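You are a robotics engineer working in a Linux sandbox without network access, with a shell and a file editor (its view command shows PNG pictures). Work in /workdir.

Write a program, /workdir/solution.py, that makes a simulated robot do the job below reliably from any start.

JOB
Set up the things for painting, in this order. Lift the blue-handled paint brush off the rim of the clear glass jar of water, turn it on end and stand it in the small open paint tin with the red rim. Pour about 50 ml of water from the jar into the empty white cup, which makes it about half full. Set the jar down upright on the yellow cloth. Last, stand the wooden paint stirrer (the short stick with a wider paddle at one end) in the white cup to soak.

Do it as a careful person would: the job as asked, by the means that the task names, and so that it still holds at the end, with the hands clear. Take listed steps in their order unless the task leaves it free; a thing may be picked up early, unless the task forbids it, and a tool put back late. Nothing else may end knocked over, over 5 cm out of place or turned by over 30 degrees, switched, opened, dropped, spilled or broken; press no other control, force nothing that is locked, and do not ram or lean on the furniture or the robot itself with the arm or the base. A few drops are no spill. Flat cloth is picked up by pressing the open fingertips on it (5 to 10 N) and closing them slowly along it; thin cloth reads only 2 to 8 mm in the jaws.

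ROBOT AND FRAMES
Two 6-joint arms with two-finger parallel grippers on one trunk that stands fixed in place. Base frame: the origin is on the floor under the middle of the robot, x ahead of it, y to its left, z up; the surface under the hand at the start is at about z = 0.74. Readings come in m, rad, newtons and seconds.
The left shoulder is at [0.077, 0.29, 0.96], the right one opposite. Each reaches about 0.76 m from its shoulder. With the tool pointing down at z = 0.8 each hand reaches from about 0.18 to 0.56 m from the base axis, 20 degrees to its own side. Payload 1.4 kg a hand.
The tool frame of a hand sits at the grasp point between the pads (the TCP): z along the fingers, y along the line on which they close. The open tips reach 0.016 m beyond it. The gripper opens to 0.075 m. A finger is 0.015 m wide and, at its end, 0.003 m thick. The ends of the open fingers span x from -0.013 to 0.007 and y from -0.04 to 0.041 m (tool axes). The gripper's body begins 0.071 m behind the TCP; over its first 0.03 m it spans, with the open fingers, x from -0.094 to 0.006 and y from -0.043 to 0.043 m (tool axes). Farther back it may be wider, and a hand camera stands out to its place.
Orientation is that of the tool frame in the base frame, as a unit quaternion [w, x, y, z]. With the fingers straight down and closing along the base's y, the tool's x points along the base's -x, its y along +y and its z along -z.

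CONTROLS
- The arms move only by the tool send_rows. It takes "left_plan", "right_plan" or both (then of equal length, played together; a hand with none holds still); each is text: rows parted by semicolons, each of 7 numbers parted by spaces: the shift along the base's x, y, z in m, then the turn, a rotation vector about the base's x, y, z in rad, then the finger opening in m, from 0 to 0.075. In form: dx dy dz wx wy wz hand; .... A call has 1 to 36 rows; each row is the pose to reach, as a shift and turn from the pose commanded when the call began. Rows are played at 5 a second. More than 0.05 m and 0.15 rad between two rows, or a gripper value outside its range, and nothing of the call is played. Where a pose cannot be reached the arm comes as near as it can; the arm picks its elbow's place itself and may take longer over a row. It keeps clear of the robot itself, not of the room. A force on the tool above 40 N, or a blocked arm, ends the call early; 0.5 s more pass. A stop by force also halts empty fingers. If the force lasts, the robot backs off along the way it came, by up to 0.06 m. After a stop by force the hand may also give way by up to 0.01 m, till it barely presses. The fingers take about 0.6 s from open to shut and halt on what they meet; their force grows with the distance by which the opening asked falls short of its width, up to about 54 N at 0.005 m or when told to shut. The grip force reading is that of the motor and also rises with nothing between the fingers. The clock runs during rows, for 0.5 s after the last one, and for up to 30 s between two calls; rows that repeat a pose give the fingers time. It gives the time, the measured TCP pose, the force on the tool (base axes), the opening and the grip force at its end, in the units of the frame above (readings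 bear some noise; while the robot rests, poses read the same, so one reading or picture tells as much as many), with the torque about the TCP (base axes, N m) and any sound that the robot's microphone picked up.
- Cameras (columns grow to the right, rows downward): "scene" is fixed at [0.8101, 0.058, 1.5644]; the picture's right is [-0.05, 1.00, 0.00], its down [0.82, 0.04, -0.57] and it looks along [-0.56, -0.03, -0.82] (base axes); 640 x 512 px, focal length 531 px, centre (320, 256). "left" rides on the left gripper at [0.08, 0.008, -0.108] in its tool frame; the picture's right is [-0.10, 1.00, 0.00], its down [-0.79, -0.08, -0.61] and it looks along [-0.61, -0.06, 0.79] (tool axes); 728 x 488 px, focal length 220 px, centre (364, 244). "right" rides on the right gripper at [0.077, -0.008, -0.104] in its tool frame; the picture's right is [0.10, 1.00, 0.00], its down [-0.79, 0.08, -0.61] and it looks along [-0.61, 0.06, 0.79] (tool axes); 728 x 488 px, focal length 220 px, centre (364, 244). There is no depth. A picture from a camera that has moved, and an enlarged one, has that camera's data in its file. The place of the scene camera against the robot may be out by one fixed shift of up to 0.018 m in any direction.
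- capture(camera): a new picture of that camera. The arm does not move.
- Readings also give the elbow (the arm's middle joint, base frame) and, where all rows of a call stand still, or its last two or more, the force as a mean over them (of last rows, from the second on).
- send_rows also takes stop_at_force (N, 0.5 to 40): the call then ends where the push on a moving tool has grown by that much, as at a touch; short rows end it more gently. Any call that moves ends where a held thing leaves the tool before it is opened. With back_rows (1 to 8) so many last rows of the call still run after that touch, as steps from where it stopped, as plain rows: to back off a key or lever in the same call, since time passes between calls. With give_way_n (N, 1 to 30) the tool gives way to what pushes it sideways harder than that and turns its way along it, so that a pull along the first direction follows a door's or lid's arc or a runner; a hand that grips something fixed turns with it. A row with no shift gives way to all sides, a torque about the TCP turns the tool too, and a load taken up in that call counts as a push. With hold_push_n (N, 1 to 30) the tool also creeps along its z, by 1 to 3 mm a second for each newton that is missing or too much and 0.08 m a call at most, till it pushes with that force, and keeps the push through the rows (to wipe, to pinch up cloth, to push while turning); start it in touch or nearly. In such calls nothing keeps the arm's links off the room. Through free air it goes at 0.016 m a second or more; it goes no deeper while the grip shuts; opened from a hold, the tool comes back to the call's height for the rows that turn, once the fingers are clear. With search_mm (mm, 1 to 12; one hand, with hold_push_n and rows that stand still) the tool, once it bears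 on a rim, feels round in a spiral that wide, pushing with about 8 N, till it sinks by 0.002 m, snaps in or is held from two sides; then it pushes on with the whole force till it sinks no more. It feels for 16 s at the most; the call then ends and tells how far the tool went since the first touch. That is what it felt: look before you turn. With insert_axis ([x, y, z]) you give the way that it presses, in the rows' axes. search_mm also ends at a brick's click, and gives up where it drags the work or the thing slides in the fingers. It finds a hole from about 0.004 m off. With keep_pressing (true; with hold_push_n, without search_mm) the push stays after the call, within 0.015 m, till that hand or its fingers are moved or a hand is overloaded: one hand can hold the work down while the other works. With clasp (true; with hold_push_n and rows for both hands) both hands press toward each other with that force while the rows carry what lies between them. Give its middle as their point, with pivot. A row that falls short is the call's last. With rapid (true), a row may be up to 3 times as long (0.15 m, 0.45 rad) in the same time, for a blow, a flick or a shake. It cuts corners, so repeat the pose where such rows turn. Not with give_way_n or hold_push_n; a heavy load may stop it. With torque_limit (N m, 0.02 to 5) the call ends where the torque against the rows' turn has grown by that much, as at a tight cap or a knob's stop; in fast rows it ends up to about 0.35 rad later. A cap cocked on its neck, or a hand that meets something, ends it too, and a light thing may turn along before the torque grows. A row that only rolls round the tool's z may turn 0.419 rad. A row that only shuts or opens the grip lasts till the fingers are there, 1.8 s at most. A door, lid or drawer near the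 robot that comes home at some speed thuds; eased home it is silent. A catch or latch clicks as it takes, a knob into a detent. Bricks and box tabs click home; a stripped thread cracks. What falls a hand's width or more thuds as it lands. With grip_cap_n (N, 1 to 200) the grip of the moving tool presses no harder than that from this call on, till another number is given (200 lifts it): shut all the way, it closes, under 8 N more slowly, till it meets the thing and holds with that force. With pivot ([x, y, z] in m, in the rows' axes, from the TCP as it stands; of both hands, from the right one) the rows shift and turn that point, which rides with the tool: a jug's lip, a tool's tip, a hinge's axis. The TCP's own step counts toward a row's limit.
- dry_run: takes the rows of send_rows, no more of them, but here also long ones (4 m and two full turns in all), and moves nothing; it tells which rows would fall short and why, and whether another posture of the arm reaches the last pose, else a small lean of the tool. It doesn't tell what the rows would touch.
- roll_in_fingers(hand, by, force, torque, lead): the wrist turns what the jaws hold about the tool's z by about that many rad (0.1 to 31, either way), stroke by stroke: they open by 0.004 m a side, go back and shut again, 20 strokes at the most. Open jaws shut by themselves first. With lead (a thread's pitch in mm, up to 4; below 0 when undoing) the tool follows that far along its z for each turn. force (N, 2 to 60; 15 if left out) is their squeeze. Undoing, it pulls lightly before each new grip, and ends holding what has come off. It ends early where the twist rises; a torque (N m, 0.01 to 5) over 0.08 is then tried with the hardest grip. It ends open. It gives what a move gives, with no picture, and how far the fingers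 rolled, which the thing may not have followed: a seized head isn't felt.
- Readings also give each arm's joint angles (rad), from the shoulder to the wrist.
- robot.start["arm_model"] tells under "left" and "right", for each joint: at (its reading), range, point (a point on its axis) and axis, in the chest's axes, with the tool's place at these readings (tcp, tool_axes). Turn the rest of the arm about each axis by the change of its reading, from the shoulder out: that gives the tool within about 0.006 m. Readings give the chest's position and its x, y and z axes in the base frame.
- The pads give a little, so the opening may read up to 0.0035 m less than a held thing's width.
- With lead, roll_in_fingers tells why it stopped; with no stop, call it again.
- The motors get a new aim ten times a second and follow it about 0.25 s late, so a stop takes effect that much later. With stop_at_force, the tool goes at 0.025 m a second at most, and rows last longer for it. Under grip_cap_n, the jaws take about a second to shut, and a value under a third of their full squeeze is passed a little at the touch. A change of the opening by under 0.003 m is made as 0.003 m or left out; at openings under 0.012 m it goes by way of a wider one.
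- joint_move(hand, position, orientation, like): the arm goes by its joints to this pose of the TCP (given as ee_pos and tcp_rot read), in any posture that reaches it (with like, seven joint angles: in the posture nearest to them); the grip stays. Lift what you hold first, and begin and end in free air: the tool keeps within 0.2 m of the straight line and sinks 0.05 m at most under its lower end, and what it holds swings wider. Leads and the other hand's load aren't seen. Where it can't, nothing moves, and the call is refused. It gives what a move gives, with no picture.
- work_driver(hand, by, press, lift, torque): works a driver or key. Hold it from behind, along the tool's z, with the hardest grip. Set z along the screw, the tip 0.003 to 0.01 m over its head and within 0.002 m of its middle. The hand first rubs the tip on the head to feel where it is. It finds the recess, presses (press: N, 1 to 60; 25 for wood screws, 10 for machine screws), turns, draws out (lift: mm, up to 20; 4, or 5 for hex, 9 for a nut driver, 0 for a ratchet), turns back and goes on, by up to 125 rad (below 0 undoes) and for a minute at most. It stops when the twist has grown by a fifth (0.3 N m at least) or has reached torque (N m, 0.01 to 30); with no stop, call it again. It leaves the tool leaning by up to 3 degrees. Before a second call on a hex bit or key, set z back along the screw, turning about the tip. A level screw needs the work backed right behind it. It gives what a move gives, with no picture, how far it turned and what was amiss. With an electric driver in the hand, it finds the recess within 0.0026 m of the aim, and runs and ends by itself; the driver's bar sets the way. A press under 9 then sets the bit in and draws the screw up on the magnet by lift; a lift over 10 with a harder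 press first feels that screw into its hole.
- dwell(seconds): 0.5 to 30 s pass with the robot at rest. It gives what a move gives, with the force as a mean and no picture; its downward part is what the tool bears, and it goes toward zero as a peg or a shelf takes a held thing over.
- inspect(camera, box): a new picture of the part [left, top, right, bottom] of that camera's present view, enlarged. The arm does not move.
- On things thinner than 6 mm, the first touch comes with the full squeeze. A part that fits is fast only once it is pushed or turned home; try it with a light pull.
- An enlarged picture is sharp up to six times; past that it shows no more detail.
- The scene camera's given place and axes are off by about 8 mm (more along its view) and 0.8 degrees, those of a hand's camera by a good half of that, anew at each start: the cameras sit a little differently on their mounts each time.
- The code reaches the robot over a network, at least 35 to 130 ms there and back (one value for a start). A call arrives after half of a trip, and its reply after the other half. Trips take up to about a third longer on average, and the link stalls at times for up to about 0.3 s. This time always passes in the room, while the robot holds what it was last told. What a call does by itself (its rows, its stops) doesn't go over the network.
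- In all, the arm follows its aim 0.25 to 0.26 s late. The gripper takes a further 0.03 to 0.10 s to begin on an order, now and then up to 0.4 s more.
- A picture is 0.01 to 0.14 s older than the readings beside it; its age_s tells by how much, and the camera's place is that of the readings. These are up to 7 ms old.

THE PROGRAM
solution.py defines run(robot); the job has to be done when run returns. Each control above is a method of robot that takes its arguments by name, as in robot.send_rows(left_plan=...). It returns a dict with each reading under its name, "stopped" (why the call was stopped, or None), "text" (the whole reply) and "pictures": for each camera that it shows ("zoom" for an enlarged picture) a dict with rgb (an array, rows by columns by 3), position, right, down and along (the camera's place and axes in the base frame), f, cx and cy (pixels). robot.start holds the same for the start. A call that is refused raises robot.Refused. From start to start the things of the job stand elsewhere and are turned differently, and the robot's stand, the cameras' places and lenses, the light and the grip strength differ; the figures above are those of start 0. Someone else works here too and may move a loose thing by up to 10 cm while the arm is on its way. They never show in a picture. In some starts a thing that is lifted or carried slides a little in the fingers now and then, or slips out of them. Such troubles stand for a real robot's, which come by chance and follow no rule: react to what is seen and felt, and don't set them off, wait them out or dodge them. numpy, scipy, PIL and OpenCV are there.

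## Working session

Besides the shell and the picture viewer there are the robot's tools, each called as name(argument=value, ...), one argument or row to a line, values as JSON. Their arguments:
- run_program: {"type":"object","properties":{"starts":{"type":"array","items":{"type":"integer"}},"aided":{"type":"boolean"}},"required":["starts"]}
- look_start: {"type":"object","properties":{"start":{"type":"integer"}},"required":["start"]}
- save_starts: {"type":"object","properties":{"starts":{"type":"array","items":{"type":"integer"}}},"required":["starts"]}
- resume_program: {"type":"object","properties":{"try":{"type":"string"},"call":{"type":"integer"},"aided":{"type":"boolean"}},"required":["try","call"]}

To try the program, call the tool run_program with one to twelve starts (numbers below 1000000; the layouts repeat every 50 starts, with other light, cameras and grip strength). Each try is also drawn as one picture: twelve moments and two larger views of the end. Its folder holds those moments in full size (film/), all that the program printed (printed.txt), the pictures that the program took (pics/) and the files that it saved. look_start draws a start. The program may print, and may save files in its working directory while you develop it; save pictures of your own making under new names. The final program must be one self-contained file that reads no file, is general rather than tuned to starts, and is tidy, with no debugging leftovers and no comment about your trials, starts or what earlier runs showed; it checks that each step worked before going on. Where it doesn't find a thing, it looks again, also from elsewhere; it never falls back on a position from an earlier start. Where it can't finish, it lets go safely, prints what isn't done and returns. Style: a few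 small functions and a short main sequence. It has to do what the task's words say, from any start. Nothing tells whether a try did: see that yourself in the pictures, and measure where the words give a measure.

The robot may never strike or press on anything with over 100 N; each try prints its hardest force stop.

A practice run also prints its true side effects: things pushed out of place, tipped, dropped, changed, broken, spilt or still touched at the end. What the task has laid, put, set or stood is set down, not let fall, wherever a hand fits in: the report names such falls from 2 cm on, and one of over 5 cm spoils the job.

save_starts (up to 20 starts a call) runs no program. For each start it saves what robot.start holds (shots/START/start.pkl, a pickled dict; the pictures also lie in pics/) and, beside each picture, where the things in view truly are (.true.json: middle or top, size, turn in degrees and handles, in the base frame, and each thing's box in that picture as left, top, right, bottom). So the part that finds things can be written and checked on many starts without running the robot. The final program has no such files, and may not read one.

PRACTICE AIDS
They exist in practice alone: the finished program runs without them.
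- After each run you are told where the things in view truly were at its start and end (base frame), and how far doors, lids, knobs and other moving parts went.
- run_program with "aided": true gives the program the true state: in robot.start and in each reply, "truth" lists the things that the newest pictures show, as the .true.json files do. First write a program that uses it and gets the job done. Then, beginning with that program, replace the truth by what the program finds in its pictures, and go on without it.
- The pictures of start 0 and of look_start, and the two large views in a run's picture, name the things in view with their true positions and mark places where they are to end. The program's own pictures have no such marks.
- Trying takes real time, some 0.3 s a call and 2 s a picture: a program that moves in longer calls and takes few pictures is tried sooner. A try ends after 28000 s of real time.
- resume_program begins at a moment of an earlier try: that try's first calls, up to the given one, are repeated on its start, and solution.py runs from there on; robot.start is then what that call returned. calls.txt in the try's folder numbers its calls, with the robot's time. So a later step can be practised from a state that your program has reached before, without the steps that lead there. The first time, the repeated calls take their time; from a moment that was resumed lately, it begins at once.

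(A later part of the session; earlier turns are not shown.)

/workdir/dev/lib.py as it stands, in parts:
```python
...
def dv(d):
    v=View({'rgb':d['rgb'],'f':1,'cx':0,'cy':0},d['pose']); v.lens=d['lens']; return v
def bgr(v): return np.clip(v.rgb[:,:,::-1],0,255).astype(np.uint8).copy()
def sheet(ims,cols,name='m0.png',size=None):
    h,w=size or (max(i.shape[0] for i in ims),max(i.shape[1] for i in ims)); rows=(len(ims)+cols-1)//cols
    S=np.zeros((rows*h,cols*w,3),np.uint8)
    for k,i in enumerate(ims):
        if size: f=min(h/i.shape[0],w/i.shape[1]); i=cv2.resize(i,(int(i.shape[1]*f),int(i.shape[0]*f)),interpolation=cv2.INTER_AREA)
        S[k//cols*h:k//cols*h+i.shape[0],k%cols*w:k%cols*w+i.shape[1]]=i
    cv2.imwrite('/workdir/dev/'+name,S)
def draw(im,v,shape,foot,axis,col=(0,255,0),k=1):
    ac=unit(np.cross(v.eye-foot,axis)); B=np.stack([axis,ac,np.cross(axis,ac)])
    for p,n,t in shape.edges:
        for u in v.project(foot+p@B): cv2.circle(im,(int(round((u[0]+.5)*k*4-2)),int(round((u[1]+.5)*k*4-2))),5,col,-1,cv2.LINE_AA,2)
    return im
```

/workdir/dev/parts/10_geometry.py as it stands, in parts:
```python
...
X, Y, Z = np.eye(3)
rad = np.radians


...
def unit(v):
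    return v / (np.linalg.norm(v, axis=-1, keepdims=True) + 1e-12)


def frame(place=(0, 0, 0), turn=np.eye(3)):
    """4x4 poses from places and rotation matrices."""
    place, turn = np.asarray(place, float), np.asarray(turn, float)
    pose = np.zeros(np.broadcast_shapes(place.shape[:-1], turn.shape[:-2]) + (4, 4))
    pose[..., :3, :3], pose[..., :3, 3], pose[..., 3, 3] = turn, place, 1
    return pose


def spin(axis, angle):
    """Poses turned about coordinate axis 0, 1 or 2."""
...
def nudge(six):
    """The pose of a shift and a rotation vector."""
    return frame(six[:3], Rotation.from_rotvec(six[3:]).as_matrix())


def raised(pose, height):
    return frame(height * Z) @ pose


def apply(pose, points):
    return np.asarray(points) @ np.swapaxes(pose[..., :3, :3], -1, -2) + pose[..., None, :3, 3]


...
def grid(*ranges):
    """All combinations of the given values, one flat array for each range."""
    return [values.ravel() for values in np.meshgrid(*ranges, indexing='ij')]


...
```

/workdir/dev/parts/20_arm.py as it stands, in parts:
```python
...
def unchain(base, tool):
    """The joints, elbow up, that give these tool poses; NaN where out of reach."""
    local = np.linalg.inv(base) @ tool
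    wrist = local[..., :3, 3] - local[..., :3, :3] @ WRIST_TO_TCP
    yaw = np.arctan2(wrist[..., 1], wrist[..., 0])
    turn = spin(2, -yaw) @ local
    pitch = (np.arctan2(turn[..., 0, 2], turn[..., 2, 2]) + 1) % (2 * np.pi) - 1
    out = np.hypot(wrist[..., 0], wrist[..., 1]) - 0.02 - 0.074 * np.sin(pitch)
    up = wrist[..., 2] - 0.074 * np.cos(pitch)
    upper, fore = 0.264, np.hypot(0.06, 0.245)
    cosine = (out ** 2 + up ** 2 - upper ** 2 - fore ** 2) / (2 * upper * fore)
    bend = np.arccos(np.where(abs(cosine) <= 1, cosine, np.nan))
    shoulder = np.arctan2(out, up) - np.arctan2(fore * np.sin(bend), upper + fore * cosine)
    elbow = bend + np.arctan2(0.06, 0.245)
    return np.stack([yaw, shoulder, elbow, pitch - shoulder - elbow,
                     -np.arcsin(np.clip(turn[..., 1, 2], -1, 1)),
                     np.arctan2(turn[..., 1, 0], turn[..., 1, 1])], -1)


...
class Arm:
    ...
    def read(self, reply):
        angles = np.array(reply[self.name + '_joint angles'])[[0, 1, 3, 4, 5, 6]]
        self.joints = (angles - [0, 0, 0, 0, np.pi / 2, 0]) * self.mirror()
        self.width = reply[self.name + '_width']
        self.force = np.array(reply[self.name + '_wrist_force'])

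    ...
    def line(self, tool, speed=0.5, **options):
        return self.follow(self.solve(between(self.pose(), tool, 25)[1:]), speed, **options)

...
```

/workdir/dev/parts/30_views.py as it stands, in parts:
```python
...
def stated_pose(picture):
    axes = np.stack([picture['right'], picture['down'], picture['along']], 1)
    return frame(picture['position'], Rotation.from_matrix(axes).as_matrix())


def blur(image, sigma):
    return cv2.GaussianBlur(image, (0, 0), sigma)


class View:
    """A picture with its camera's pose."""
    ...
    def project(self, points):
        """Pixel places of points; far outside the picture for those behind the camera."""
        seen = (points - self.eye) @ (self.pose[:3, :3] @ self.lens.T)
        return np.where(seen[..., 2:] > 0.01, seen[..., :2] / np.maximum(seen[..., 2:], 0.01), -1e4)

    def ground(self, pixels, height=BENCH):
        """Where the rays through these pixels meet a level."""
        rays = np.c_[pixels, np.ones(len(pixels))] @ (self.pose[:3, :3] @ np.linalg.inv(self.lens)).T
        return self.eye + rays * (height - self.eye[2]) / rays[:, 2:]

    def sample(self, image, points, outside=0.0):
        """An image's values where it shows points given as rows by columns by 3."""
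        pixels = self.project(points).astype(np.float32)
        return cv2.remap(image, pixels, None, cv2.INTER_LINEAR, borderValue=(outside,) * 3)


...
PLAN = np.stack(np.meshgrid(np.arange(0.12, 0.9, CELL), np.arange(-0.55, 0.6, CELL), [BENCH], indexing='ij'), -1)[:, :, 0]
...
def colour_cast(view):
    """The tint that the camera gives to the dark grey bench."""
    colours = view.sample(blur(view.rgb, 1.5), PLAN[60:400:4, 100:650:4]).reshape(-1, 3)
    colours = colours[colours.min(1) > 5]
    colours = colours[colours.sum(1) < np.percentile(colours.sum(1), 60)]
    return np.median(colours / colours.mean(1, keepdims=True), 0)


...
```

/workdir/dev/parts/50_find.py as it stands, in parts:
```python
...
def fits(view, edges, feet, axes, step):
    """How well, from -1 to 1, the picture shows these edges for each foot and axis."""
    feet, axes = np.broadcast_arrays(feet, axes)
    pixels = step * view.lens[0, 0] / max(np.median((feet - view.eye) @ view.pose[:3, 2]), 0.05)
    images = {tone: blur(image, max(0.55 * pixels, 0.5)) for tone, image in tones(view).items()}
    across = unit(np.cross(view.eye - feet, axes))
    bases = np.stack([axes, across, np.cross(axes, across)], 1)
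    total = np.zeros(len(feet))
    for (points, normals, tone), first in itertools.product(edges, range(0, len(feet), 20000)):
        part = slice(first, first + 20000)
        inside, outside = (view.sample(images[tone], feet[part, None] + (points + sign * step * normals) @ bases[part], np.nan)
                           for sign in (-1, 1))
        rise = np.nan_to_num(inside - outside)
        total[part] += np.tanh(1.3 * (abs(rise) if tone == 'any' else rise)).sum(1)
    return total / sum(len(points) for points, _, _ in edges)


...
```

View /workdir/dev/m0.png

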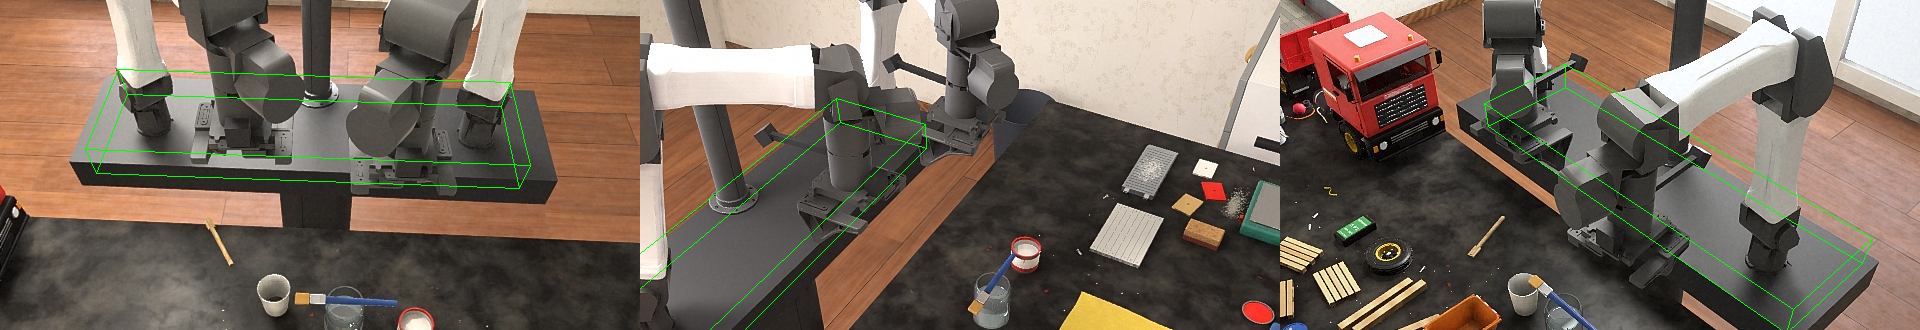

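```bash
cd /workdir/dev; cat > v9.py <<'E'
exec(open('/workdir/dev/lib.py').read())
def V(s):
    p=pickle.load(open(f'../shots/{s}/start.pkl','rb'))['pictures']['scene']; return View(p,stated_pose(p))
def tri(obs):
    r=least_squares(lambda P:np.concatenate([V(s).project(P)-u for s,u in obs]),[0.1,0,0.9]); return r.x,r.fun
np.set_printoptions(precision=3)
print(tri([(0,(70,163)),(31,(177,103))])); print(tri([(0,(76,183)),(31,(180,122))])); print(tri([(0,(533,90)),(31,(597,262))]))
print(tri([(0,(557,178)),(30,(305,133))]))
v=V(31); print('truck',v.ground(np.array([[95,168],[168,130.]]),0.76))
st=pickle.load(open(f'../shots/31/start.pkl','rb'))
for s in range(40):
    d=json.load(open(glob.glob(f'../shots/{s}/pics/*scene.true.json')[0])); d=d if isinstance(d,list) else d.get('things',d)
    D={t['name']:t for t in d}; print(s,[ (D[n]['centre'][:2],D[n].get('yaw')) for n in('water jar','paint stirrer') if n in D],[(n,t.get('centre',t.get('top'))) for n,t in D.items() if 'truck' in n][:1],end=' | ' if s%2==0 else '\n')
E
python v9.py
```

```text
(array([ 0.217, -0.379,  0.934]), array([ 0.057,  0.473,  0.227, -0.549]))
(array([ 0.209, -0.393,  0.878]), array([ 0.029,  0.267,  0.133, -0.297]))
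(array([-0.037,  0.425,  0.903]), array([ 0.467,  3.698,  1.192, -3.019]))
(array([0.152, 0.446, 0.86 ]), array([-0.916,  5.328, -3.684, -5.585]))
truck [[ 0.359 -0.529  0.76 ]
 [ 0.161 -0.536  0.76 ]]
0 [([0.405, 0.07], -90.0), ([0.242, -0.168], -148.0)] [] | 1 [([0.405, 0.07], -90.0), ([0.399, -0.241], 105.0)] []
2 [([0.355, 0.07], -90.0), ([0.218, -0.166], -62.0)] [] | 3 [([0.405, 0.07], -90.0), ([0.278, -0.077], -8.0)] []
4 [([0.405, 0.12], -90.0), ([0.286, -0.115], -83.0)] [] | 5 [([0.405, 0.02], -90.0), ([0.317, -0.207], -95.0)] []
6 [([0.405, 0.07], -90.0), ([0.274, -0.2], -143.0)] [] | 7 [([0.405, 0.02], -90.0), ([0.302, -0.256], 103.0)] []
8 [([0.455, 0.12], -90.0), ([0.373, -0.167], -19.0)] [] | 9 [([0.405, 0.12], -90.0), ([0.292, -0.122], 87.0)] []
10 [([0.405, 0.02], -90.0), ([0.362, -0.264], 152.0)] [] | 11 [([0.405, 0.07], -90.0), ([0.392, -0.164], -31.0)] []
12 [([0.405, 0.07], -90.0), ([0.314, -0.228], -80.0)] [] | 13 [([0.455, 0.07], -90.0), ([0.384, -0.249], 148.0)] []
14 [([0.455, 0.02], -90.0), ([0.438, -0.31], 86.0)] [] | 15 [([0.455, 0.12], -90.0), ([0.34, -0.116], -119.0)] []
16 [([0.405, 0.12], -90.0), ([0.344, -0.084], 68.0)] [] | 17 [([0.455, 0.02], -90.0), ([0.373, -0.289], -68.0)] []
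18 [([0.405, 0.07], -90.0), ([0.397, -0.238], 106.0)] [] | 19 [([0.405, 0.12], -90.0), ([0.303, -0.163], -127.0)] []
20 [([0.355, 0.02], -90.0), ([0.214, -0.222], 151.0)] [] | 21 [([0.355, 0.07], -90.0), ([0.271, -0.242], 111.0)] []
22 [([0.405, 0.07], -90.0), ([0.282, -0.214], -131.0)] [] | 23 [([0.455, 0.12], -90.0), ([0.347, -0.139], -138.0)] []
24 [([0.355, 0.07], -90.0), ([0.268, -0.145], -7.0)] [] | 25 [([0.455, 0.07], -90.0), ([0.407, -0.259], 54.0)] []
26 [([0.455, 0.02], -90.0), ([0.426, -0.268], 30.0)] [] | 27 [([0.455, 0.07], -90.0), ([0.353, -0.164], 142.0)] []
28 [([0.405, 0.07], -90.0), ([0.391, -0.224], 168.0)] [] | 29 [([0.52, -0.017], -45.0), ([0.599, -0.276], -78.0)] []
30 [([0.455, 0.07], -90.0), ([0.319, -0.163], 169.0)] [] | 31 [([0.355, 0.12], -90.0), ([0.299, -0.168], 21.0)] []
32 [([0.405, 0.07], -90.0), ([0.334, -0.19], 89.0)] [] | 33 [([0.405, 0.12], -90.0), ([0.349, -0.181], 144.0)] []
34 [([0.455, 0.12], -90.0), ([0.373, -0.138], 59.0)] [] | 35 [([0.455, 0.07], -90.0), ([0.337, -0.226], 27.0)] []
36 [([0.355, 0.07], -90.0), ([0.232, -0.144], -21.0)] [] | 37 [([0.52, -0.017], -45.0), ([0.604, -0.239], -100.0)] []
38 [([0.405, 0.07], -90.0), ([0.347, -0.12], 86.0)] [] | 39 [([0.405, 0.07], -90.0), ([0.38, -0.18], 69.0)] []
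```

```bash
cd /workdir/dev; cat > v9.py <<'E'
exec(open('/workdir/dev/lib.py').read())
def V(s):
    p=pickle.load(open(f'../shots/{s}/start.pkl','rb'))['pictures']['scene']; return View(p,stated_pose(p))
Vs=[V(s) for s in range(40)]
# search box front face by edge strength over all starts
G=[]
for v in Vs:
    l=np.log(blur(v.rgb,0.8).mean(2)+10); G.append(np.tanh(np.hypot(cv2.Sobel(l,-1,1,0),cv2.Sobel(l,-1,0,1))/8/0.08))
xs=np.arange(0.05,0.3,0.002); zs=np.arange(0.78,1.0,0.002); x,z=grid(xs,zs)
ys=np.r_[np.linspace(-0.37,-0.2,20),np.linspace(0.25,0.37,15)]
P=np.stack([np.repeat(x[:,None],len(ys),1),np.tile(ys,(len(x),1)),np.repeat(z[:,None],len(ys),1)],-1)
S=np.mean([v.sample(g,P).mean(1) for v,g in zip(Vs,G)],0).reshape(len(xs),len(zs))
for k in range(4):
    i,j=np.unravel_index(S.argmax(),S.shape); print(xs[i],zs[j],S[i,j]); S[max(i-10,0):i+10,max(j-10,0):j+10]=0
ysx=np.arange(0.3,0.55,0.002); y,z=grid(ysx,zs); xx=np.linspace(0.0,0.15,20)
for sg in (1,-1):
    P=np.stack([np.tile(xx,(len(y),1)),np.repeat(sg*y[:,None],20,1),np.repeat(z[:,None],20,1)],-1)
    S=np.mean([v.sample(g,P).mean(1) for v,g in zip(Vs,G)],0).reshape(len(ysx),len(zs))
    for k in range(2):
        i,j=np.unravel_index(S.argmax(),S.shape); print('side',sg*ysx[i],zs[j],S[i,j]); S[max(i-10,0):i+10,max(j-10,0):j+10]=0
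E
python v9.py
```

```text
0.1600000000000001 0.794 0.48501444
0.1620000000000001 0.8580000000000001 0.44105625
0.06600000000000002 0.9540000000000002 0.42203933
0.1880000000000001 0.8920000000000001 0.412635
side 0.324 0.8900000000000001 0.46552658
side 0.322 0.9460000000000002 0.4508868
side -0.302 0.8600000000000001 0.45873648
side -0.306 0.8380000000000001 0.45050263
```

```bash
cd /workdir/dev; python - <<'E'
import re
p='parts/10_geometry.py'; s=open(p).read()
s=s.replace('''    """The pose of a shift and a rotation vector."""
    return frame(six[:3], Rotation.from_rotvec(six[3:]).as_matrix())''','''    """Poses from shifts and rotation vectors."""
    return frame(six[..., :3], Rotation.from_rotvec(six[..., 3:]).as_matrix())


def slide(x=0, y=0, z=0):
    """Poses that are only shifted."""
    return frame(np.stack(np.broadcast_arrays(x, y, z), -1))''')
s=s.replace("return frame(height * Z) @ pose","return slide(z=height) @ pose")
s=s.replace("rad = np.radians\n","rad, inv = np.radians, np.linalg.inv\n")
open(p,'w').write(s)
for p in ('parts/20_arm.py','parts/30_views.py'):
    s=open(p).read(); s=s.replace('np.linalg.inv(','inv('); open(p,'w').write(s)
E
cat > parts/50_outline.py <<'E'
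# ---------------------------------------------------------------- outlines
#
# A thing's pose has its origin at the foot (for a stick: the working end) and its z along
# the thing. Its outline is a list of edges (points, outward normals, tone). The points are
# given along the thing's axis, across the line of sight, and toward the camera.

def tones(view):
    """Images in which a step of 1 is a clear edge of lightness or of one colour."""
    r, g, b = np.moveaxis(view.rgb, 2, 0)
    total = r + g + b + 60
    light = np.log(total / 3)
    return {'light': light / 0.35, 'faint': light / 0.12,
            'red': np.maximum(r - np.maximum(g, b) - abs(g - b), 0) / total / 0.12,
            'blue': np.maximum(b - np.maximum(r, g), 0) / total / 0.09,
            'wood': np.maximum(np.minimum(r - b, 2.2 * (g - b) - 0.6 * (r - b)), 0) / total / 0.06,
            'yellow': np.maximum(np.minimum(r, g) - b - abs(r - g), 0) / total / 0.1}


def arc(radius, height, middle, half, tone, outward=1):
    """Part of a circle about the axis; angles are degrees from the side that faces the camera."""
    angle = rad(np.linspace(middle - half, middle + half, half // 6))
    out = np.c_[0 * angle, np.sin(angle), np.cos(angle)]
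    return radius * out + height * X, outward * (out - np.cos(angle)[:, None] * X) * [0.7, 1, 0.7], tone


def flanks(foot, head, count, tone):
    """Both sides between two (radius, height) pairs."""
    radius, height = np.linspace(foot, head, count).T
    sign = np.repeat([1, -1], count)
    return np.c_[np.tile(height, 2), np.tile(radius, 2) * sign, 0 * sign], np.outer(sign, Y), tone


def end(height, half, outward, tone):
    across = np.linspace(-half, half, 5)
    return np.outer(across, Y) + height * X, np.tile(outward * X, (5, 1)), tone


class Shape:
    """A vessel, or a stick if the colour of its handle is given."""

    def __init__(self, name, radius, length, detail, enough, edges, colour=None):
        self.name, self.radius, self.length, self.edges, self.colour = name, radius, length, edges, colour
        self.detail, self.enough = detail, enough       # size of its finest feature; score that counts as found
        angle, height = grid(rad(np.arange(0, 360, 120 if colour else 45)), np.linspace(0, length, 9 if colour else 4))
        self.skin = np.c_[radius * np.cos(angle), radius * np.sin(angle), height]

    def middle(self, pose):
        return pose[..., :3, 3] + pose[..., :3, 2] * self.length / 2

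    def distance(self, pose, points):
        local = apply(inv(pose), points)
        out = np.hypot(local[..., 0], local[..., 1]) - self.radius
        over = abs(local[..., 2] - self.length / 2) - self.length / 2
        return np.hypot(np.maximum(out, 0), np.maximum(over, 0)) + np.minimum(np.maximum(out, over), 0)


CUP = Shape('cup', 0.027, 0.060, detail=0.002, enough=0.6, edges=[
    arc(0.027, 0.060, 180, 90, 'light'), arc(0.0195, 0.0, 0, 65, 'light'),
    flanks((0.0205, 0.008), (0.0265, 0.055), 7, 'light')])
TIN = Shape('tin', 0.028, 0.045, detail=0.0015, enough=0.55, edges=[
    arc(0.028, 0.045, 180, 120, 'red'), arc(0.0253, 0.045, 0, 80, 'red', -1), arc(0.0253, 0.045, 0, 60, 'light'),
    arc(0.0255, 0.040, 180, 60, 'red', -1), arc(0.0267, 0.004, 0, 50, 'red')])
JAR = Shape('jar', 0.032, 0.085, detail=0.0012, enough=0.4, edges=[
    arc(0.0285, 0.085, 180, 90, 'faint'), arc(0.0262, 0.085, 0, 175, 'faint', -1),
    arc(0.0295, 0.003, 0, 75, 'faint'), arc(0.032, 0.002, 0, 75, 'faint'),
    flanks((0.032, 0.008), (0.032, 0.068), 9, 'faint'), flanks((0.0295, 0.008), (0.0295, 0.03), 5, 'faint')])
BRUSH = Shape('brush', 0.008, 0.158, detail=0.0025, enough=0.55, colour='blue', edges=[
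    flanks((0.006, 0.054), (0.0045, 0.154), 12, 'blue'), end(0.050, 0.003, -1, 'blue'), end(0.158, 0.002, 1, 'blue'),
    end(0.0, 0.003, -1, 'wood'), end(0.024, 0.003, 1, 'wood')])
STIRRER = Shape('stirrer', 0.005, 0.122, detail=0.0025, enough=0.6, colour='wood', edges=[
    flanks((0.004, 0.030), (0.004, 0.118), 11, 'wood'), flanks((0.007, 0.003), (0.007, 0.021), 4, 'wood'),
    end(0.0, 0.003, -1, 'wood'), end(0.122, 0.002, 1, 'wood')])


def fits(view, edges, poses, step):
    """How well, from -1 to 1, the picture shows these edges at each of the poses."""
    feet, axes = poses[:, :3, 3], poses[:, :3, 2]
    pixels = step * view.lens[0, 0] / max(np.median((feet - view.eye) @ view.pose[:3, 2]), 0.08)
    images = {tone: blur(image, max(0.55 * pixels, 0.5)) for tone, image in tones(view).items()}
    across = unit(np.cross(view.eye - feet, axes))
    bases = np.stack([axes, across, np.cross(axes, across)], 1)
    total = np.zeros(len(poses))
    for (points, normals, tone), first in itertools.product(edges, range(0, len(poses), 5000)):
        part = slice(first, first + 5000)
        inside, outside = (view.sample(images[tone], feet[part, None] + (points + sign * step * normals) @ bases[part], np.nan)
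                           for sign in (-1, 1))
        total[part] += np.tanh(1.3 * np.nan_to_num(inside - outside)).sum(1)
    return total / sum(len(points) for points, _, _ in edges)


def refine(views, shape, pose, about, spread):
    """Shifts and turns a pose, in the frame about and by up to spread, till it fits the views best."""
    moves = np.random.default_rng(0).uniform(-1, 1, (8000, 6)) * spread
    for count, size, step in ((8000, 1, 1), (1500, 0.25, 0.7), (1000, 0.08, 0.5)):
        poses = about @ nudge(size * moves[:count]) @ inv(about) @ pose
        scores = np.mean([fits(view, shape.edges, poses, step * shape.detail) for view in views], 0)
        best = np.argsort(-scores)[:1 if size == 1 else 10]
        move = nudge(size * moves[best].mean(0))
        pose, about = about @ move @ inv(about) @ pose, about @ move
    return pose, max(fits(view, shape.edges, pose[None], 0.7 * shape.detail)[0] for view in views)


def lying(shape, middles, headings):
    """Poses of a level stick, with x pointing up."""
    return frame(middles) @ spin(2, headings) @ spin(1, -np.pi / 2) @ slide(z=-shape.length / 2)


def candidates(view, shape, heights):
    """Poses all over the bench, with a stick's middle or a vessel's foot at these heights."""
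    places = np.vstack([PLAN[30:-80, 50:-70] + height * Z for height in heights])
    if not shape.colour:
        return frame(places.reshape(-1, 3))
    tone = view.sample(tones(view)[shape.colour], places)
    thin = cv2.morphologyEx(tone, cv2.MORPH_TOPHAT, np.ones((13, 13)))[::2, ::2]
    middles = places[::2, ::2][thin > max(0.4, np.sort(thin, None)[-2500])]
    which, heading = grid(np.arange(len(middles)), rad(np.arange(0, 360, 3)))
    return lying(shape, middles[which], heading)


def likeliest(view, shape, heights, count):
    """The poses, well apart, at which a whole picture looks most like the thing."""
    poses = candidates(view, shape, heights)
    if not len(poses):
        return []
    scores, middles, found = fits(view, shape.edges, poses, shape.detail), shape.middle(poses), []
    while len(found) < count and scores.max() > shape.enough / 3:
        found.append(poses[scores.argmax()])
        scores[np.linalg.norm(middles - shape.middle(found[-1]), axis=1) < 0.02] = 0
    return found


E
rm parts/50_find.py
python - <<'E'
s=open('/workdir/dev/lib.py').read()
s=s.replace("def draw(im,v,shape,foot,axis,col=(0,255,0),k=1):\n","def draw(im,v,shape,pose,col=(0,255,0),k=1):\n    foot,axis=pose[:3,3],pose[:3,2]\n")
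s+='''
def truth(s,cam='scene'):
    d=json.load(open(glob.glob(f'/workdir/shots/{s}/pics/*{cam}.true.json')[0])); d=d if isinstance(d,list) else d.get('things',d)
    return {t['name']:t for t in d}
def startview(s,cam='scene'):
    p=pickle.load(open(f'/workdir/shots/{s}/start.pkl','rb'))['pictures'][cam]; return View(p,stated_pose(p),colour_cast(View(p,stated_pose(p))))
NAMES={'cup':'mixing cup','tin':'paint pot','jar':'water jar','brush':'paint brush','stirrer':'paint stirrer'}
'''
open('/workdir/dev/lib.py','w').write(s)
E
cat > t3.py <<'E'
exec(open('/workdir/dev/lib.py').read())
for s in range(int(sys.argv[1]),int(sys.argv[2])):
    v=startview(s); T=truth(s); out=[]
    for sh,hs in ((CUP,[0]),(TIN,[0]),(JAR,[0]),(BRUSH,[0.091]),(STIRRER,[0.004])):
        if len(sys.argv)>3 and sh.name not in sys.argv[3:]: continue
        t=time.time(); F=likeliest(v,sh,hs,4); dt=time.time()-t
        if NAMES[sh.name] not in T: out.append(f'{sh.name} n/a'); continue
        c=np.array(T[NAMES[sh.name]]['centre']); sc=[fits(v,sh.edges,f[None],sh.detail)[0] for f in F]
        ok=[np.linalg.norm((sh.middle(f)-c)[:2])<0.03 for f in F]
        k=ok.index(True) if any(ok) else -1
        out.append(f"{sh.name} #{k} {sc[k] if k>=0 else 0:.2f}/{max([a for a,o in zip(sc,ok) if not o]+[0]):.2f}")
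    print(s,' | '.join(out),'%.1f'%dt,flush=True)
E
(OMP_NUM_THREADS=1 python t3.py 0 20 > a.txt &  OMP_NUM_THREADS=1 python t3.py 20 40 > b.txt; wait); cat a.txt b.txt
```

```text
0 cup #0 0.91/0.72 | tin #0 0.64/0.25 | jar #0 0.39/0.37 | brush #0 0.91/0.69 | stirrer #3 0.62/0.74 2.2
1 cup #0 0.94/0.65 | tin #1 0.32/0.67 | jar #0 0.64/0.32 | brush #0 0.88/0.72 | stirrer #0 0.76/0.61 1.4
2 cup #-1 0.00/0.80 | tin #1 0.44/0.76 | jar #-1 0.00/0.64 | brush #-1 0.00/0.87 | stirrer #0 0.66/0.67 1.4
3 cup #0 0.99/0.65 | tin #0 0.77/0.39 | jar #0 0.77/0.31 | brush #0 0.94/0.73 | stirrer #0 0.57/0.47 1.2
4 cup #0 0.99/0.86 | tin #0 0.84/0.27 | jar #-1 0.00/0.34 | brush #0 0.88/0.66 | stirrer #0 0.73/0.71 1.7
5 cup #0 0.90/0.64 | tin #0 0.71/0.19 | jar #0 0.69/0.30 | brush #0 0.95/0.74 | stirrer #0 0.69/0.56 2.1
6 cup #0 0.82/0.65 | tin #0 0.83/0.39 | jar #0 0.65/0.31 | brush #0 0.91/0.71 | stirrer #1 0.68/0.70 2.4
7 cup #0 0.97/0.83 | tin #0 0.92/0.26 | jar #-1 0.00/0.37 | brush #0 0.88/0.65 | stirrer #2 0.71/0.81 1.8
8 cup #0 0.84/0.80 | tin #0 0.82/0.28 | jar #0 0.49/0.30 | brush #0 0.91/0.69 | stirrer #-1 0.00/0.77 1.9
9 cup #0 0.98/0.64 | tin #0 0.70/0.37 | jar #0 0.58/0.39 | brush #0 0.92/0.71 | stirrer #0 0.75/0.71 1.1
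10 cup #0 0.98/0.66 | tin #0 0.83/0.40 | jar #0 0.50/0.39 | brush #0 0.96/0.74 | stirrer #0 0.78/0.64 1.4
11 cup #0 0.98/0.63 | tin #0 0.88/0.25 | jar #0 0.47/0.37 | brush #0 0.93/0.72 | stirrer #1 0.75/0.75 2.6
12 cup #0 0.93/0.76 | tin #0 0.81/0.40 | jar #0 0.60/0.40 | brush #0 0.94/0.72 | stirrer #1 0.72/0.72 1.3
13 cup #0 0.80/0.61 | tin #0 0.71/0.32 | jar #0 0.48/0.34 | brush #0 0.94/0.73 | stirrer #0 0.72/0.69 2.4
14 cup #0 0.99/0.61 | tin #0 0.72/0.20 | jar #0 0.69/0.33 | brush #0 0.89/0.71 | stirrer #0 0.75/0.57 1.9
15 cup #0 0.99/0.55 | tin #0 0.62/0.29 | jar #0 0.53/0.25 | brush #0 0.93/0.72 | stirrer #0 0.79/0.57 1.1
16 cup #0 0.79/0.79 | tin #0 0.70/0.28 | jar #0 0.48/0.32 | brush #0 0.85/0.64 | stirrer #-1 0.00/0.76 1.9
17 cup #0 0.99/0.92 | tin #0 0.82/0.22 | jar #0 0.73/0.33 | brush #0 0.82/0.60 | stirrer #2 0.70/0.79 1.7
18 cup #1 0.79/0.84 | tin #0 0.84/0.34 | jar #0 0.51/0.37 | brush #0 0.94/0.71 | stirrer #0 0.80/0.70 1.9
19 cup #0 0.92/0.61 | tin #0 0.63/0.34 | jar #0 0.66/0.36 | brush #0 0.90/0.72 | stirrer #2 0.59/0.63 2.2
20 cup #0 0.97/0.66 | tin #0 0.79/0.19 | jar #0 0.62/0.32 | brush #0 0.95/0.73 | stirrer #0 0.74/0.71 1.9
21 cup #1 0.87/0.92 | tin #0 0.84/0.40 | jar #0 0.58/0.33 | brush #0 0.95/0.72 | stirrer #0 0.77/0.60 1.6
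22 cup #0 0.98/0.88 | tin #0 0.86/0.24 | jar #2 0.29/0.34 | brush #0 0.87/0.65 | stirrer #-1 0.00/0.85 1.2
23 cup #0 0.83/0.70 | tin #0 0.92/0.26 | jar #0 0.48/0.30 | brush #0 0.93/0.70 | stirrer #-1 0.00/0.79 1.4
24 cup #0 0.99/0.63 | tin #0 0.68/0.22 | jar #0 0.68/0.28 | brush #0 0.90/0.72 | stirrer #0 0.60/0.53 2.0
25 cup #0 0.90/0.90 | tin #0 0.75/0.23 | jar #0 0.77/0.35 | brush #0 0.83/0.61 | stirrer #-1 0.00/0.85 1.9
26 cup #0 0.99/0.75 | tin #0 0.79/0.19 | jar #0 0.79/0.35 | brush #0 0.96/0.74 | stirrer #2 0.61/0.71 1.1
27 cup #0 0.90/0.68 | tin #0 0.82/0.25 | jar #0 0.63/0.34 | brush #0 0.90/0.67 | stirrer #2 0.68/0.72 2.2
28 cup #-1 0.00/0.90 | tin #0 0.80/0.25 | jar #-1 0.00/0.39 | brush #2 0.46/0.81 | stirrer #-1 0.00/0.75 1.8
29 cup #0 0.78/0.72 | tin #0 0.69/0.27 | jar #2 0.27/0.41 | brush #0 0.91/0.68 | stirrer #0 0.67/0.64 0.8
30 cup #0 0.98/0.67 | tin #1 0.32/0.73 | jar #-1 0.00/0.72 | brush #-1 0.00/0.91 | stirrer #-1 0.00/0.66 1.5
31 cup #1 0.79/0.84 | tin #0 0.74/0.23 | jar #-1 0.00/0.34 | brush #0 0.81/0.46 | stirrer #-1 0.00/0.77 2.1
32 cup #0 0.86/0.85 | tin #0 0.87/0.21 | jar #1 0.36/0.37 | brush #0 0.89/0.66 | stirrer #1 0.68/0.75 2.1
33 cup #0 0.98/0.61 | tin #0 0.69/0.36 | jar #0 0.59/0.37 | brush #0 0.93/0.74 | stirrer #0 0.66/0.54 1.1
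34 cup #0 0.99/0.88 | tin #0 0.84/0.24 | jar #0 0.50/0.31 | brush #0 0.90/0.66 | stirrer #-1 0.00/0.80 2.1
35 cup #0 0.89/0.59 | tin #0 0.74/0.20 | jar #0 0.63/0.43 | brush #0 0.87/0.69 | stirrer #2 0.62/0.74 2.2
36 cup #0 0.99/0.67 | tin #0 0.84/0.40 | jar #0 0.56/0.31 | brush #0 0.96/0.73 | stirrer #0 0.73/0.63 1.4
37 cup #0 0.98/0.62 | tin #0 0.72/0.31 | jar #0 0.66/0.38 | brush #0 0.87/0.72 | stirrer #0 0.68/0.62 1.1
38 cup #0 0.86/0.82 | tin #0 0.89/0.41 | jar #0 0.35/0.33 | brush #0 0.90/0.70 | stirrer #-1 0.00/0.82 2.0
39 cup #0 0.92/0.63 | tin #0 0.69/0.19 | jar #0 0.56/0.41 | brush #0 0.93/0.74 | stirrer #0 0.64/0.62 1.9
```

```bash
cd /workdir/dev; cat > v10.py <<'E'
exec(open('/workdir/dev/lib.py').read())
ims=[]
for s in (4,7,22,29,31,32,38,0):
    v=startview(s); c=np.array(truth(s)['water jar']['centre']); u=v.project(c).astype(int); im=bgr(v)
    ims.append(cv2.resize(im[max(u[1]-50,0):u[1]+50,u[0]-50:u[0]+50],None,fx=3.2,fy=3.2,interpolation=cv2.INTER_CUBIC))
o=pickle.load(open(f'../runs/007_start4/views.pkl','rb'))
ims+=[bgr(dv(d)) for d in o['water jar']]+[bgr(dv(o['paint stirrer'][0]))]
sheet(ims,4,size=(320,400))
E
python v10.py
```

```text
(no output)
```

View /workdir/dev/m0.png

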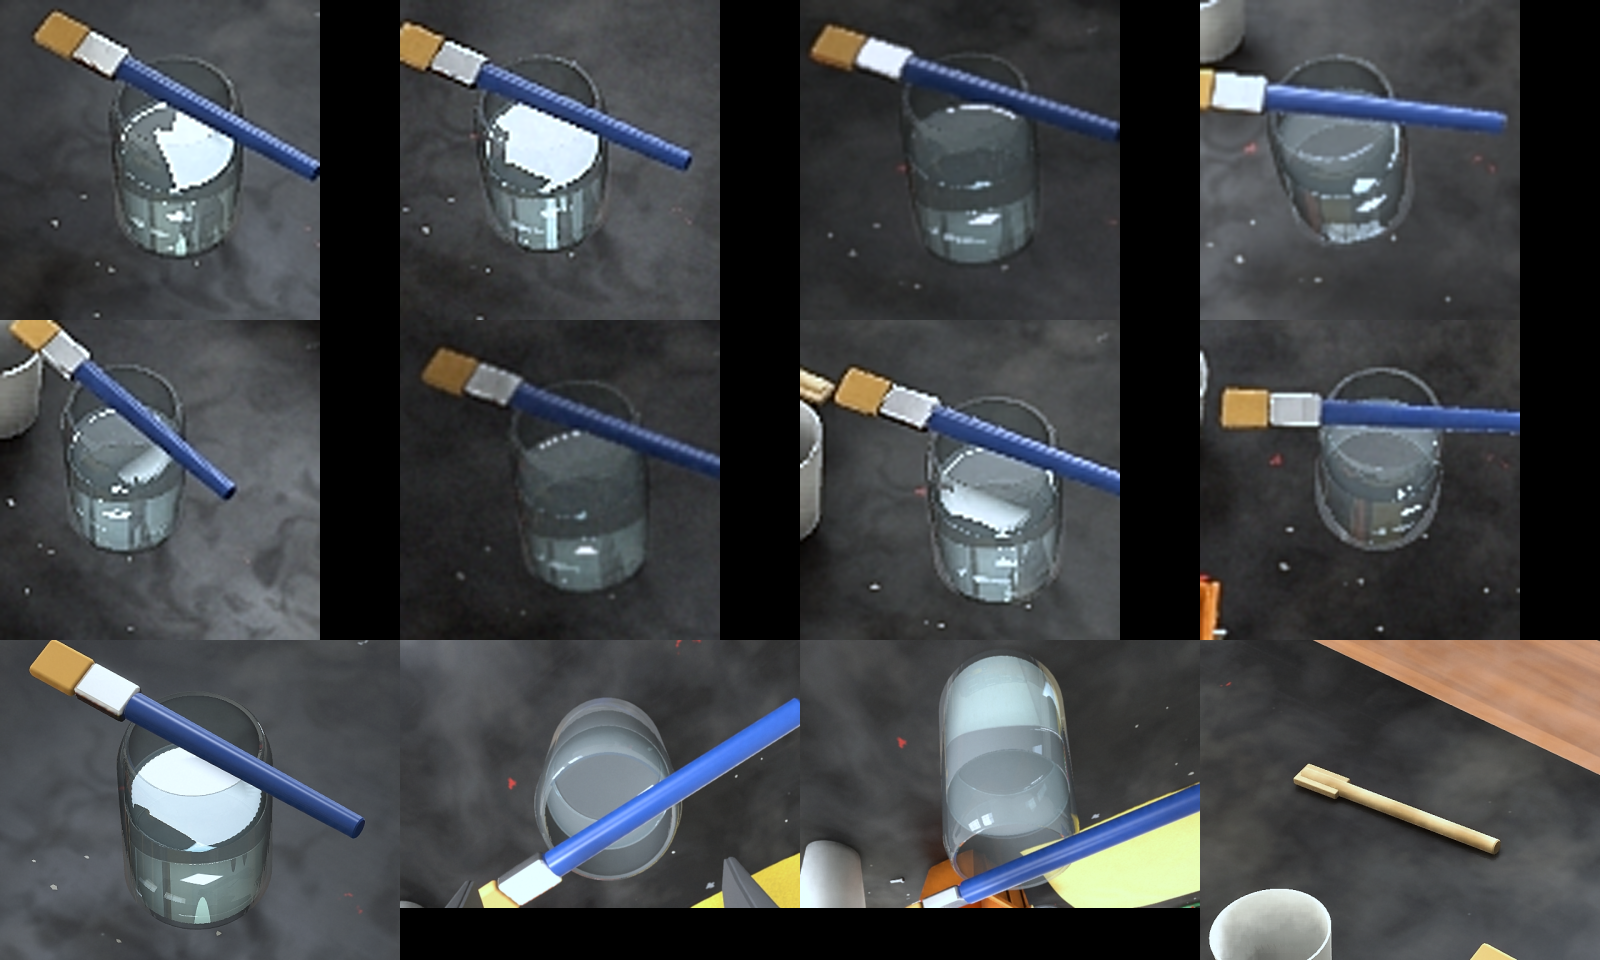

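```bash
cd /workdir/dev; python - <<'E'
p='parts/50_outline.py'; s=open(p).read()
a=s.index("    return {'light'"); b=s.index("def arc(")
s=s[:a]+'''    colours = {'red': (r - np.maximum(g, b) - abs(g - b)) / 0.12, 'blue': (b - np.maximum(r, g)) / 0.09,
               'wood': np.minimum(r - b, 2.2 * (g - b) - 0.6 * (r - b)) / 0.06,
               'yellow': (np.minimum(r, g) - b - abs(r - g)) / 0.1, 'teal': (np.minimum(g, b) - r) / 0.015}
    images = {tone: np.clip(image / total, 0, 1.3) for tone, image in colours.items()}
    return {**images, 'light': light / 0.45 - images['red'] - images['wood'], 'glass': light / 0.12,
            'water': light / 0.2 + 0.5 * images['teal']}


'''+s[b:]
a=s.index("JAR = Shape"); b=s.index("BRUSH = Shape")
s=s[:a]+'''JAR = Shape('jar', 0.032, 0.085, detail=0.0015, enough=0.4, edges=[
    arc(0.0287, 0.085, 180, 90, 'glass'), arc(0.0261, 0.085, 180, 90, 'glass', -1),
    arc(0.0295, 0.003, 0, 85, 'water'), flanks((0.0295, 0.006), (0.0295, 0.03), 8, 'water'),
    flanks((0.032, 0.008), (0.032, 0.068), 7, 'glass')])
'''+s[b:]
s=s.replace("""        total[part] += np.tanh(1.3 * np.nan_to_num(inside - outside)).sum(1)""","""        rise = np.nan_to_num(inside - outside)
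        total[part] += np.tanh(1.3 * (abs(rise) if tone == 'glass' else rise)).sum(1)""")
open(p,'w').write(s)
p='t3.py'; s=open(p).read()
s=s.replace("    v=startview(s); T=truth(s); out=[]","    v=startview(s); T=truth(s); out=[]; off=TIN.middle(likeliest(v,TIN,[0],1)[0])-T['paint pot']['centre']").replace("['centre']); sc","['centre'])+off; sc").replace("<0.03","<0.015")
s=s.replace("""print(s,' | '.join(out),'%.1f'%dt,flush=True)""","""print(s,'|'.join(out),end=' || ' if len(out)<3 and s%4<3 else '\\n',flush=True)""")
open(p,'w').write(s)
E
cat > par.sh <<'E'
#!/bin/sh
(OMP_NUM_THREADS=1 python t3.py 0 20 "$@" > a.txt &  OMP_NUM_THREADS=1 python t3.py 20 40 "$@" > b.txt; wait); cat a.txt b.txt
E
chmod +x par.sh; ./par.sh cup jar stirrer
```

```text
0 cup #0 0.86/0.60|jar #3 0.64/0.72|stirrer #0 0.54/0.52
1 cup #0 0.93/0.59|jar #1 0.72/0.73|stirrer #0 0.62/0.42
2 cup #0 0.86/0.67|jar #0 0.85/0.71|stirrer #0 0.57/0.50
3 cup #0 0.99/0.64|jar #0 0.88/0.63|stirrer #0 0.53/0.38
4 cup #0 0.97/0.80|jar #0 0.65/0.64|stirrer #0 0.63/0.45
5 cup #0 0.94/0.63|jar #0 0.78/0.71|stirrer #0 0.59/0.44
6 cup #0 0.86/0.63|jar #0 0.83/0.65|stirrer #0 0.57/0.48
7 cup #0 0.95/0.77|jar #0 0.68/0.60|stirrer #0 0.61/0.49
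8 cup #0 0.82/0.70|jar #0 0.76/0.64|stirrer #0 0.56/0.47
9 cup #0 0.94/0.56|jar #0 0.80/0.73|stirrer #0 0.65/0.47
10 cup #0 0.95/0.60|jar #0 0.78/0.71|stirrer #0 0.70/0.48
11 cup #0 0.95/0.57|jar #1 0.72/0.73|stirrer #0 0.64/0.56
12 cup #0 0.90/0.53|jar #0 0.82/0.74|stirrer #0 0.69/0.51
13 cup #0 0.78/0.55|jar #0 0.74/0.69|stirrer #0 0.62/0.50
14 cup #0 0.98/0.58|jar #0 0.80/0.64|stirrer #0 0.66/0.45
15 cup #0 0.99/0.56|jar #0 0.79/0.66|stirrer #0 0.71/0.49
16 cup #0 0.82/0.73|jar #0 0.77/0.64|stirrer #-1 0.00/0.51
17 cup #0 0.99/0.88|jar #0 0.84/0.66|stirrer #0 0.64/0.52
18 cup #1 0.77/0.79|jar #0 0.78/0.73|stirrer #0 0.70/0.54
19 cup #0 0.91/0.56|jar #0 0.78/0.67|stirrer #0 0.58/0.44
20 cup #0 0.95/0.62|jar #0 0.71/0.67|stirrer #0 0.63/0.56
21 cup #0 0.88/0.87|jar #0 0.84/0.70|stirrer #0 0.66/0.51
22 cup #0 0.97/0.84|jar #0 0.70/0.62|stirrer #0 0.53/0.47
23 cup #0 0.80/0.60|jar #0 0.82/0.64|stirrer #1 0.57/0.54
24 cup #0 0.99/0.59|jar #0 0.88/0.64|stirrer #0 0.55/0.44
25 cup #0 0.88/0.86|jar #0 0.86/0.66|stirrer #3 0.51/0.58
26 cup #0 0.98/0.59|jar #0 0.87/0.67|stirrer #0 0.57/0.41
27 cup #0 0.87/0.57|jar #0 0.79/0.67|stirrer #0 0.57/0.48
28 cup #0 0.86/0.62|jar #0 0.76/0.65|stirrer #-1 0.00/0.61
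29 cup #0 0.71/0.54|jar #1 0.63/0.64|stirrer #0 0.63/0.52
30 cup #0 0.97/0.53|jar #0 0.76/0.63|stirrer #0 0.53/0.48
31 cup #1 0.76/0.78|jar #2 0.66/0.70|stirrer #0 0.52/0.40
32 cup #0 0.93/0.78|jar #0 0.74/0.64|stirrer #0 0.59/0.44
33 cup #0 0.97/0.58|jar #0 0.73/0.64|stirrer #0 0.59/0.45
34 cup #0 0.99/0.82|jar #0 0.73/0.64|stirrer #0 0.55/0.40
35 cup #0 0.85/0.59|jar #0 0.84/0.72|stirrer #-1 0.00/0.56
36 cup #0 0.98/0.61|jar #0 0.82/0.67|stirrer #0 0.60/0.44
37 cup #0 0.96/0.60|jar #0 0.74/0.66|stirrer #0 0.62/0.50
38 cup #0 0.90/0.74|jar #0 0.73/0.61|stirrer #1 0.56/0.58
39 cup #0 0.94/0.60|jar #0 0.67/0.64|stirrer #0 0.57/0.42
```

```bash
cd /workdir/dev; cat > v10.py <<'E'
exec(open('/workdir/dev/lib.py').read())
ims=[]
for s in (16,28,35,25,38,23):
    v=startview(s); c=np.array(truth(s)['paint stirrer']['centre']); u=v.project(c).astype(int); im=bgr(v)
    t=cv2.cvtColor((tones(v)['wood']*190).astype(np.uint8),cv2.COLOR_GRAY2BGR)
    for f in likeliest(v,STIRRER,[0.004],4): cv2.line(t,*[tuple(q) for q in v.project(apply(f,[[0,0,0],[0,0,.122]])).astype(int)],(0,0,255),1)
    sl=np.s_[max(u[1]-60,0):u[1]+140,max(u[0]-100,0):u[0]+100]
    ims+=[im[sl],t[sl]]
sheet(ims,6,size=(290,290))
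E
python v10.py
```

```text
(no output)
```

View /workdir/dev/m0.png

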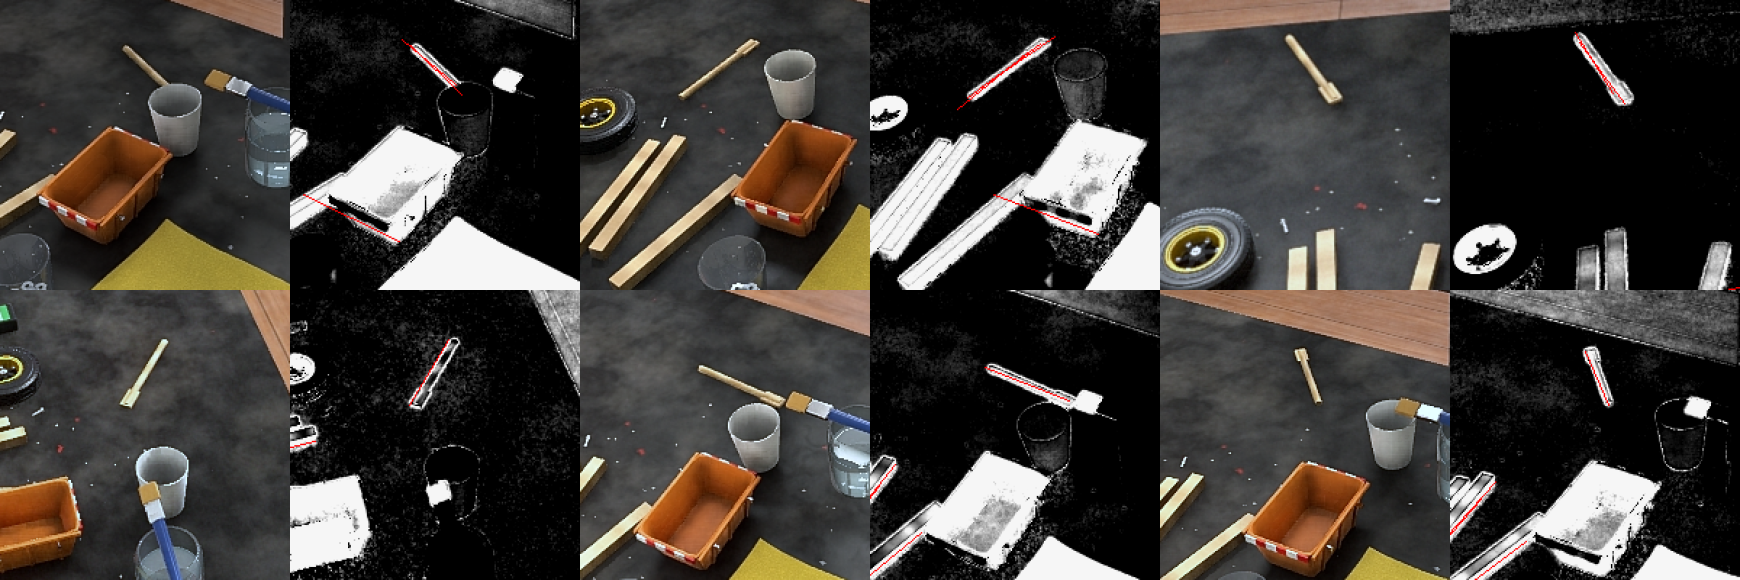

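```bash
cd /workdir/dev; python - <<'E'
p='parts/50_outline.py'; s=open(p).read()
a=s.index("    return {**images"); b=s.index("def arc(")
s=s[:a]+'''    tinted = images['red'] + images['blue'] + images['wood']
    bright = np.clip((light - np.percentile(light[::4, ::4], 35)) / 0.5 - 0.3, 0, 1.3)
    return {**images, 'wood': bright * cv2.dilate(images['wood'], np.ones((5, 5))), 'light': light / 0.45 - 0.7 * tinted,
            'glass': light / 0.12, 'water': light / 0.2 + 0.5 * images['teal'] - 4 * tinted}


'''+s[b:]
s=s.replace("STIRRER = Shape('stirrer', 0.005, 0.122, detail=0.0025","STIRRER = Shape('stirrer', 0.005, 0.122, detail=0.002")
open(p,'w').write(s)
p='t3.py'; s=open(p).read()
s=s.replace("<0.015","<0.022")
open(p,'w').write(s)
E
./par.sh cup jar stirrer brush | awk '{printf "%s%s",$0,(NR%2?" || ":"\n")}' | sed 's/cup //g;s/jar //g;s/stirrer //g;s/brush //g'
```

```text
0 #0 0.87/0.57|#0 0.73/0.68|#0 0.67/0.52|#0 0.69/0.63 || 1 #0 0.93/0.58|#0 0.75/0.74|#0 0.63/0.54|#0 0.90/0.62
2 #0 0.84/0.58|#0 0.84/0.70|#-1 0.00/0.51|#1 0.59/0.62 || 3 #0 0.99/0.62|#0 0.87/0.64|#0 0.70/0.58|#0 0.91/0.60
4 #0 0.97/0.78|#1 0.68/0.69|#0 0.66/0.55|#0 0.86/0.73 || 5 #0 0.93/0.60|#0 0.75/0.71|#0 0.63/0.55|#0 0.92/0.57
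6 #0 0.84/0.62|#0 0.83/0.63|#-1 0.00/0.56|#0 0.84/0.60 || 7 #0 0.95/0.73|#0 0.65/0.65|#0 0.65/0.54|#0 0.84/0.70
8 #0 0.81/0.68|#0 0.75/0.66|#0 0.66/0.56|#0 0.75/0.72 || 9 #0 0.94/0.55|#0 0.79/0.72|#0 0.73/0.55|#0 0.86/0.56
10 #0 0.96/0.60|#0 0.79/0.75|#0 0.76/0.63|#0 0.85/0.57 || 11 #0 0.95/0.56|#1 0.69/0.70|#0 0.72/0.56|#0 0.80/0.54
12 #0 0.90/0.53|#0 0.82/0.69|#0 0.77/0.57|#0 0.85/0.58 || 13 #0 0.77/0.54|#0 0.73/0.67|#0 0.65/0.57|#0 0.79/0.56
14 #0 0.97/0.57|#0 0.84/0.65|#0 0.66/0.57|#0 0.90/0.61 || 15 #0 0.99/0.54|#0 0.77/0.64|#0 0.73/0.58|#0 0.88/0.51
16 #0 0.80/0.70|#0 0.76/0.66|#0 0.63/0.53|#-1 0.00/0.75 || 17 #0 0.99/0.86|#0 0.83/0.64|#0 0.67/0.50|#0 0.87/0.77
18 #1 0.76/0.79|#0 0.78/0.71|#1 0.42/0.59|#0 0.79/0.57 || 19 #0 0.90/0.57|#0 0.78/0.66|#0 0.60/0.49|#0 0.90/0.55
20 #0 0.95/0.60|#1 0.70/0.70|#0 0.73/0.60|#0 0.90/0.55 || 21 #0 0.87/0.86|#0 0.82/0.73|#-1 0.00/0.59|#0 0.81/0.58
22 #0 0.96/0.82|#0 0.72/0.65|#0 0.75/0.55|#0 0.85/0.74 || 23 #0 0.80/0.59|#0 0.81/0.66|#0 0.64/0.59|#0 0.89/0.75
24 #0 0.99/0.57|#0 0.87/0.64|#0 0.69/0.54|#0 0.88/0.64 || 25 #0 0.89/0.83|#0 0.82/0.64|#0 0.64/0.51|#0 0.88/0.68
26 #0 0.98/0.60|#0 0.86/0.59|#0 0.70/0.61|#0 0.85/0.60 || 27 #0 0.87/0.56|#0 0.78/0.67|#0 0.69/0.55|#0 0.80/0.65
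28 #0 0.86/0.63|#0 0.79/0.64|#0 0.68/0.53|#0 0.81/0.69 || 29 #0 0.72/0.54|#0 0.62/0.61|#0 0.70/0.55|#0 0.87/0.64
30 #0 0.97/0.55|#0 0.76/0.65|#0 0.64/0.59|#0 0.89/0.61 || 31 #0 0.76/0.74|#2 0.68/0.69|#0 0.63/0.51|#0 0.87/0.74
32 #0 0.92/0.76|#0 0.74/0.70|#0 0.69/0.56|#0 0.79/0.74 || 33 #0 0.97/0.61|#0 0.77/0.64|#0 0.67/0.57|#0 0.93/0.58
34 #0 0.98/0.78|#0 0.77/0.64|#0 0.69/0.53|#0 0.84/0.77 || 35 #0 0.85/0.56|#0 0.84/0.70|#0 0.66/0.54|#0 0.80/0.68
36 #0 0.98/0.60|#0 0.81/0.66|#0 0.77/0.61|#0 0.76/0.54 || 37 #0 0.95/0.60|#0 0.74/0.65|#0 0.63/0.52|#0 0.86/0.61
38 #0 0.88/0.73|#0 0.72/0.60|#0 0.70/0.59|#0 0.82/0.65 || 39 #0 0.93/0.57|#0 0.70/0.67|#0 0.62/0.58|#0 0.94/0.57
```

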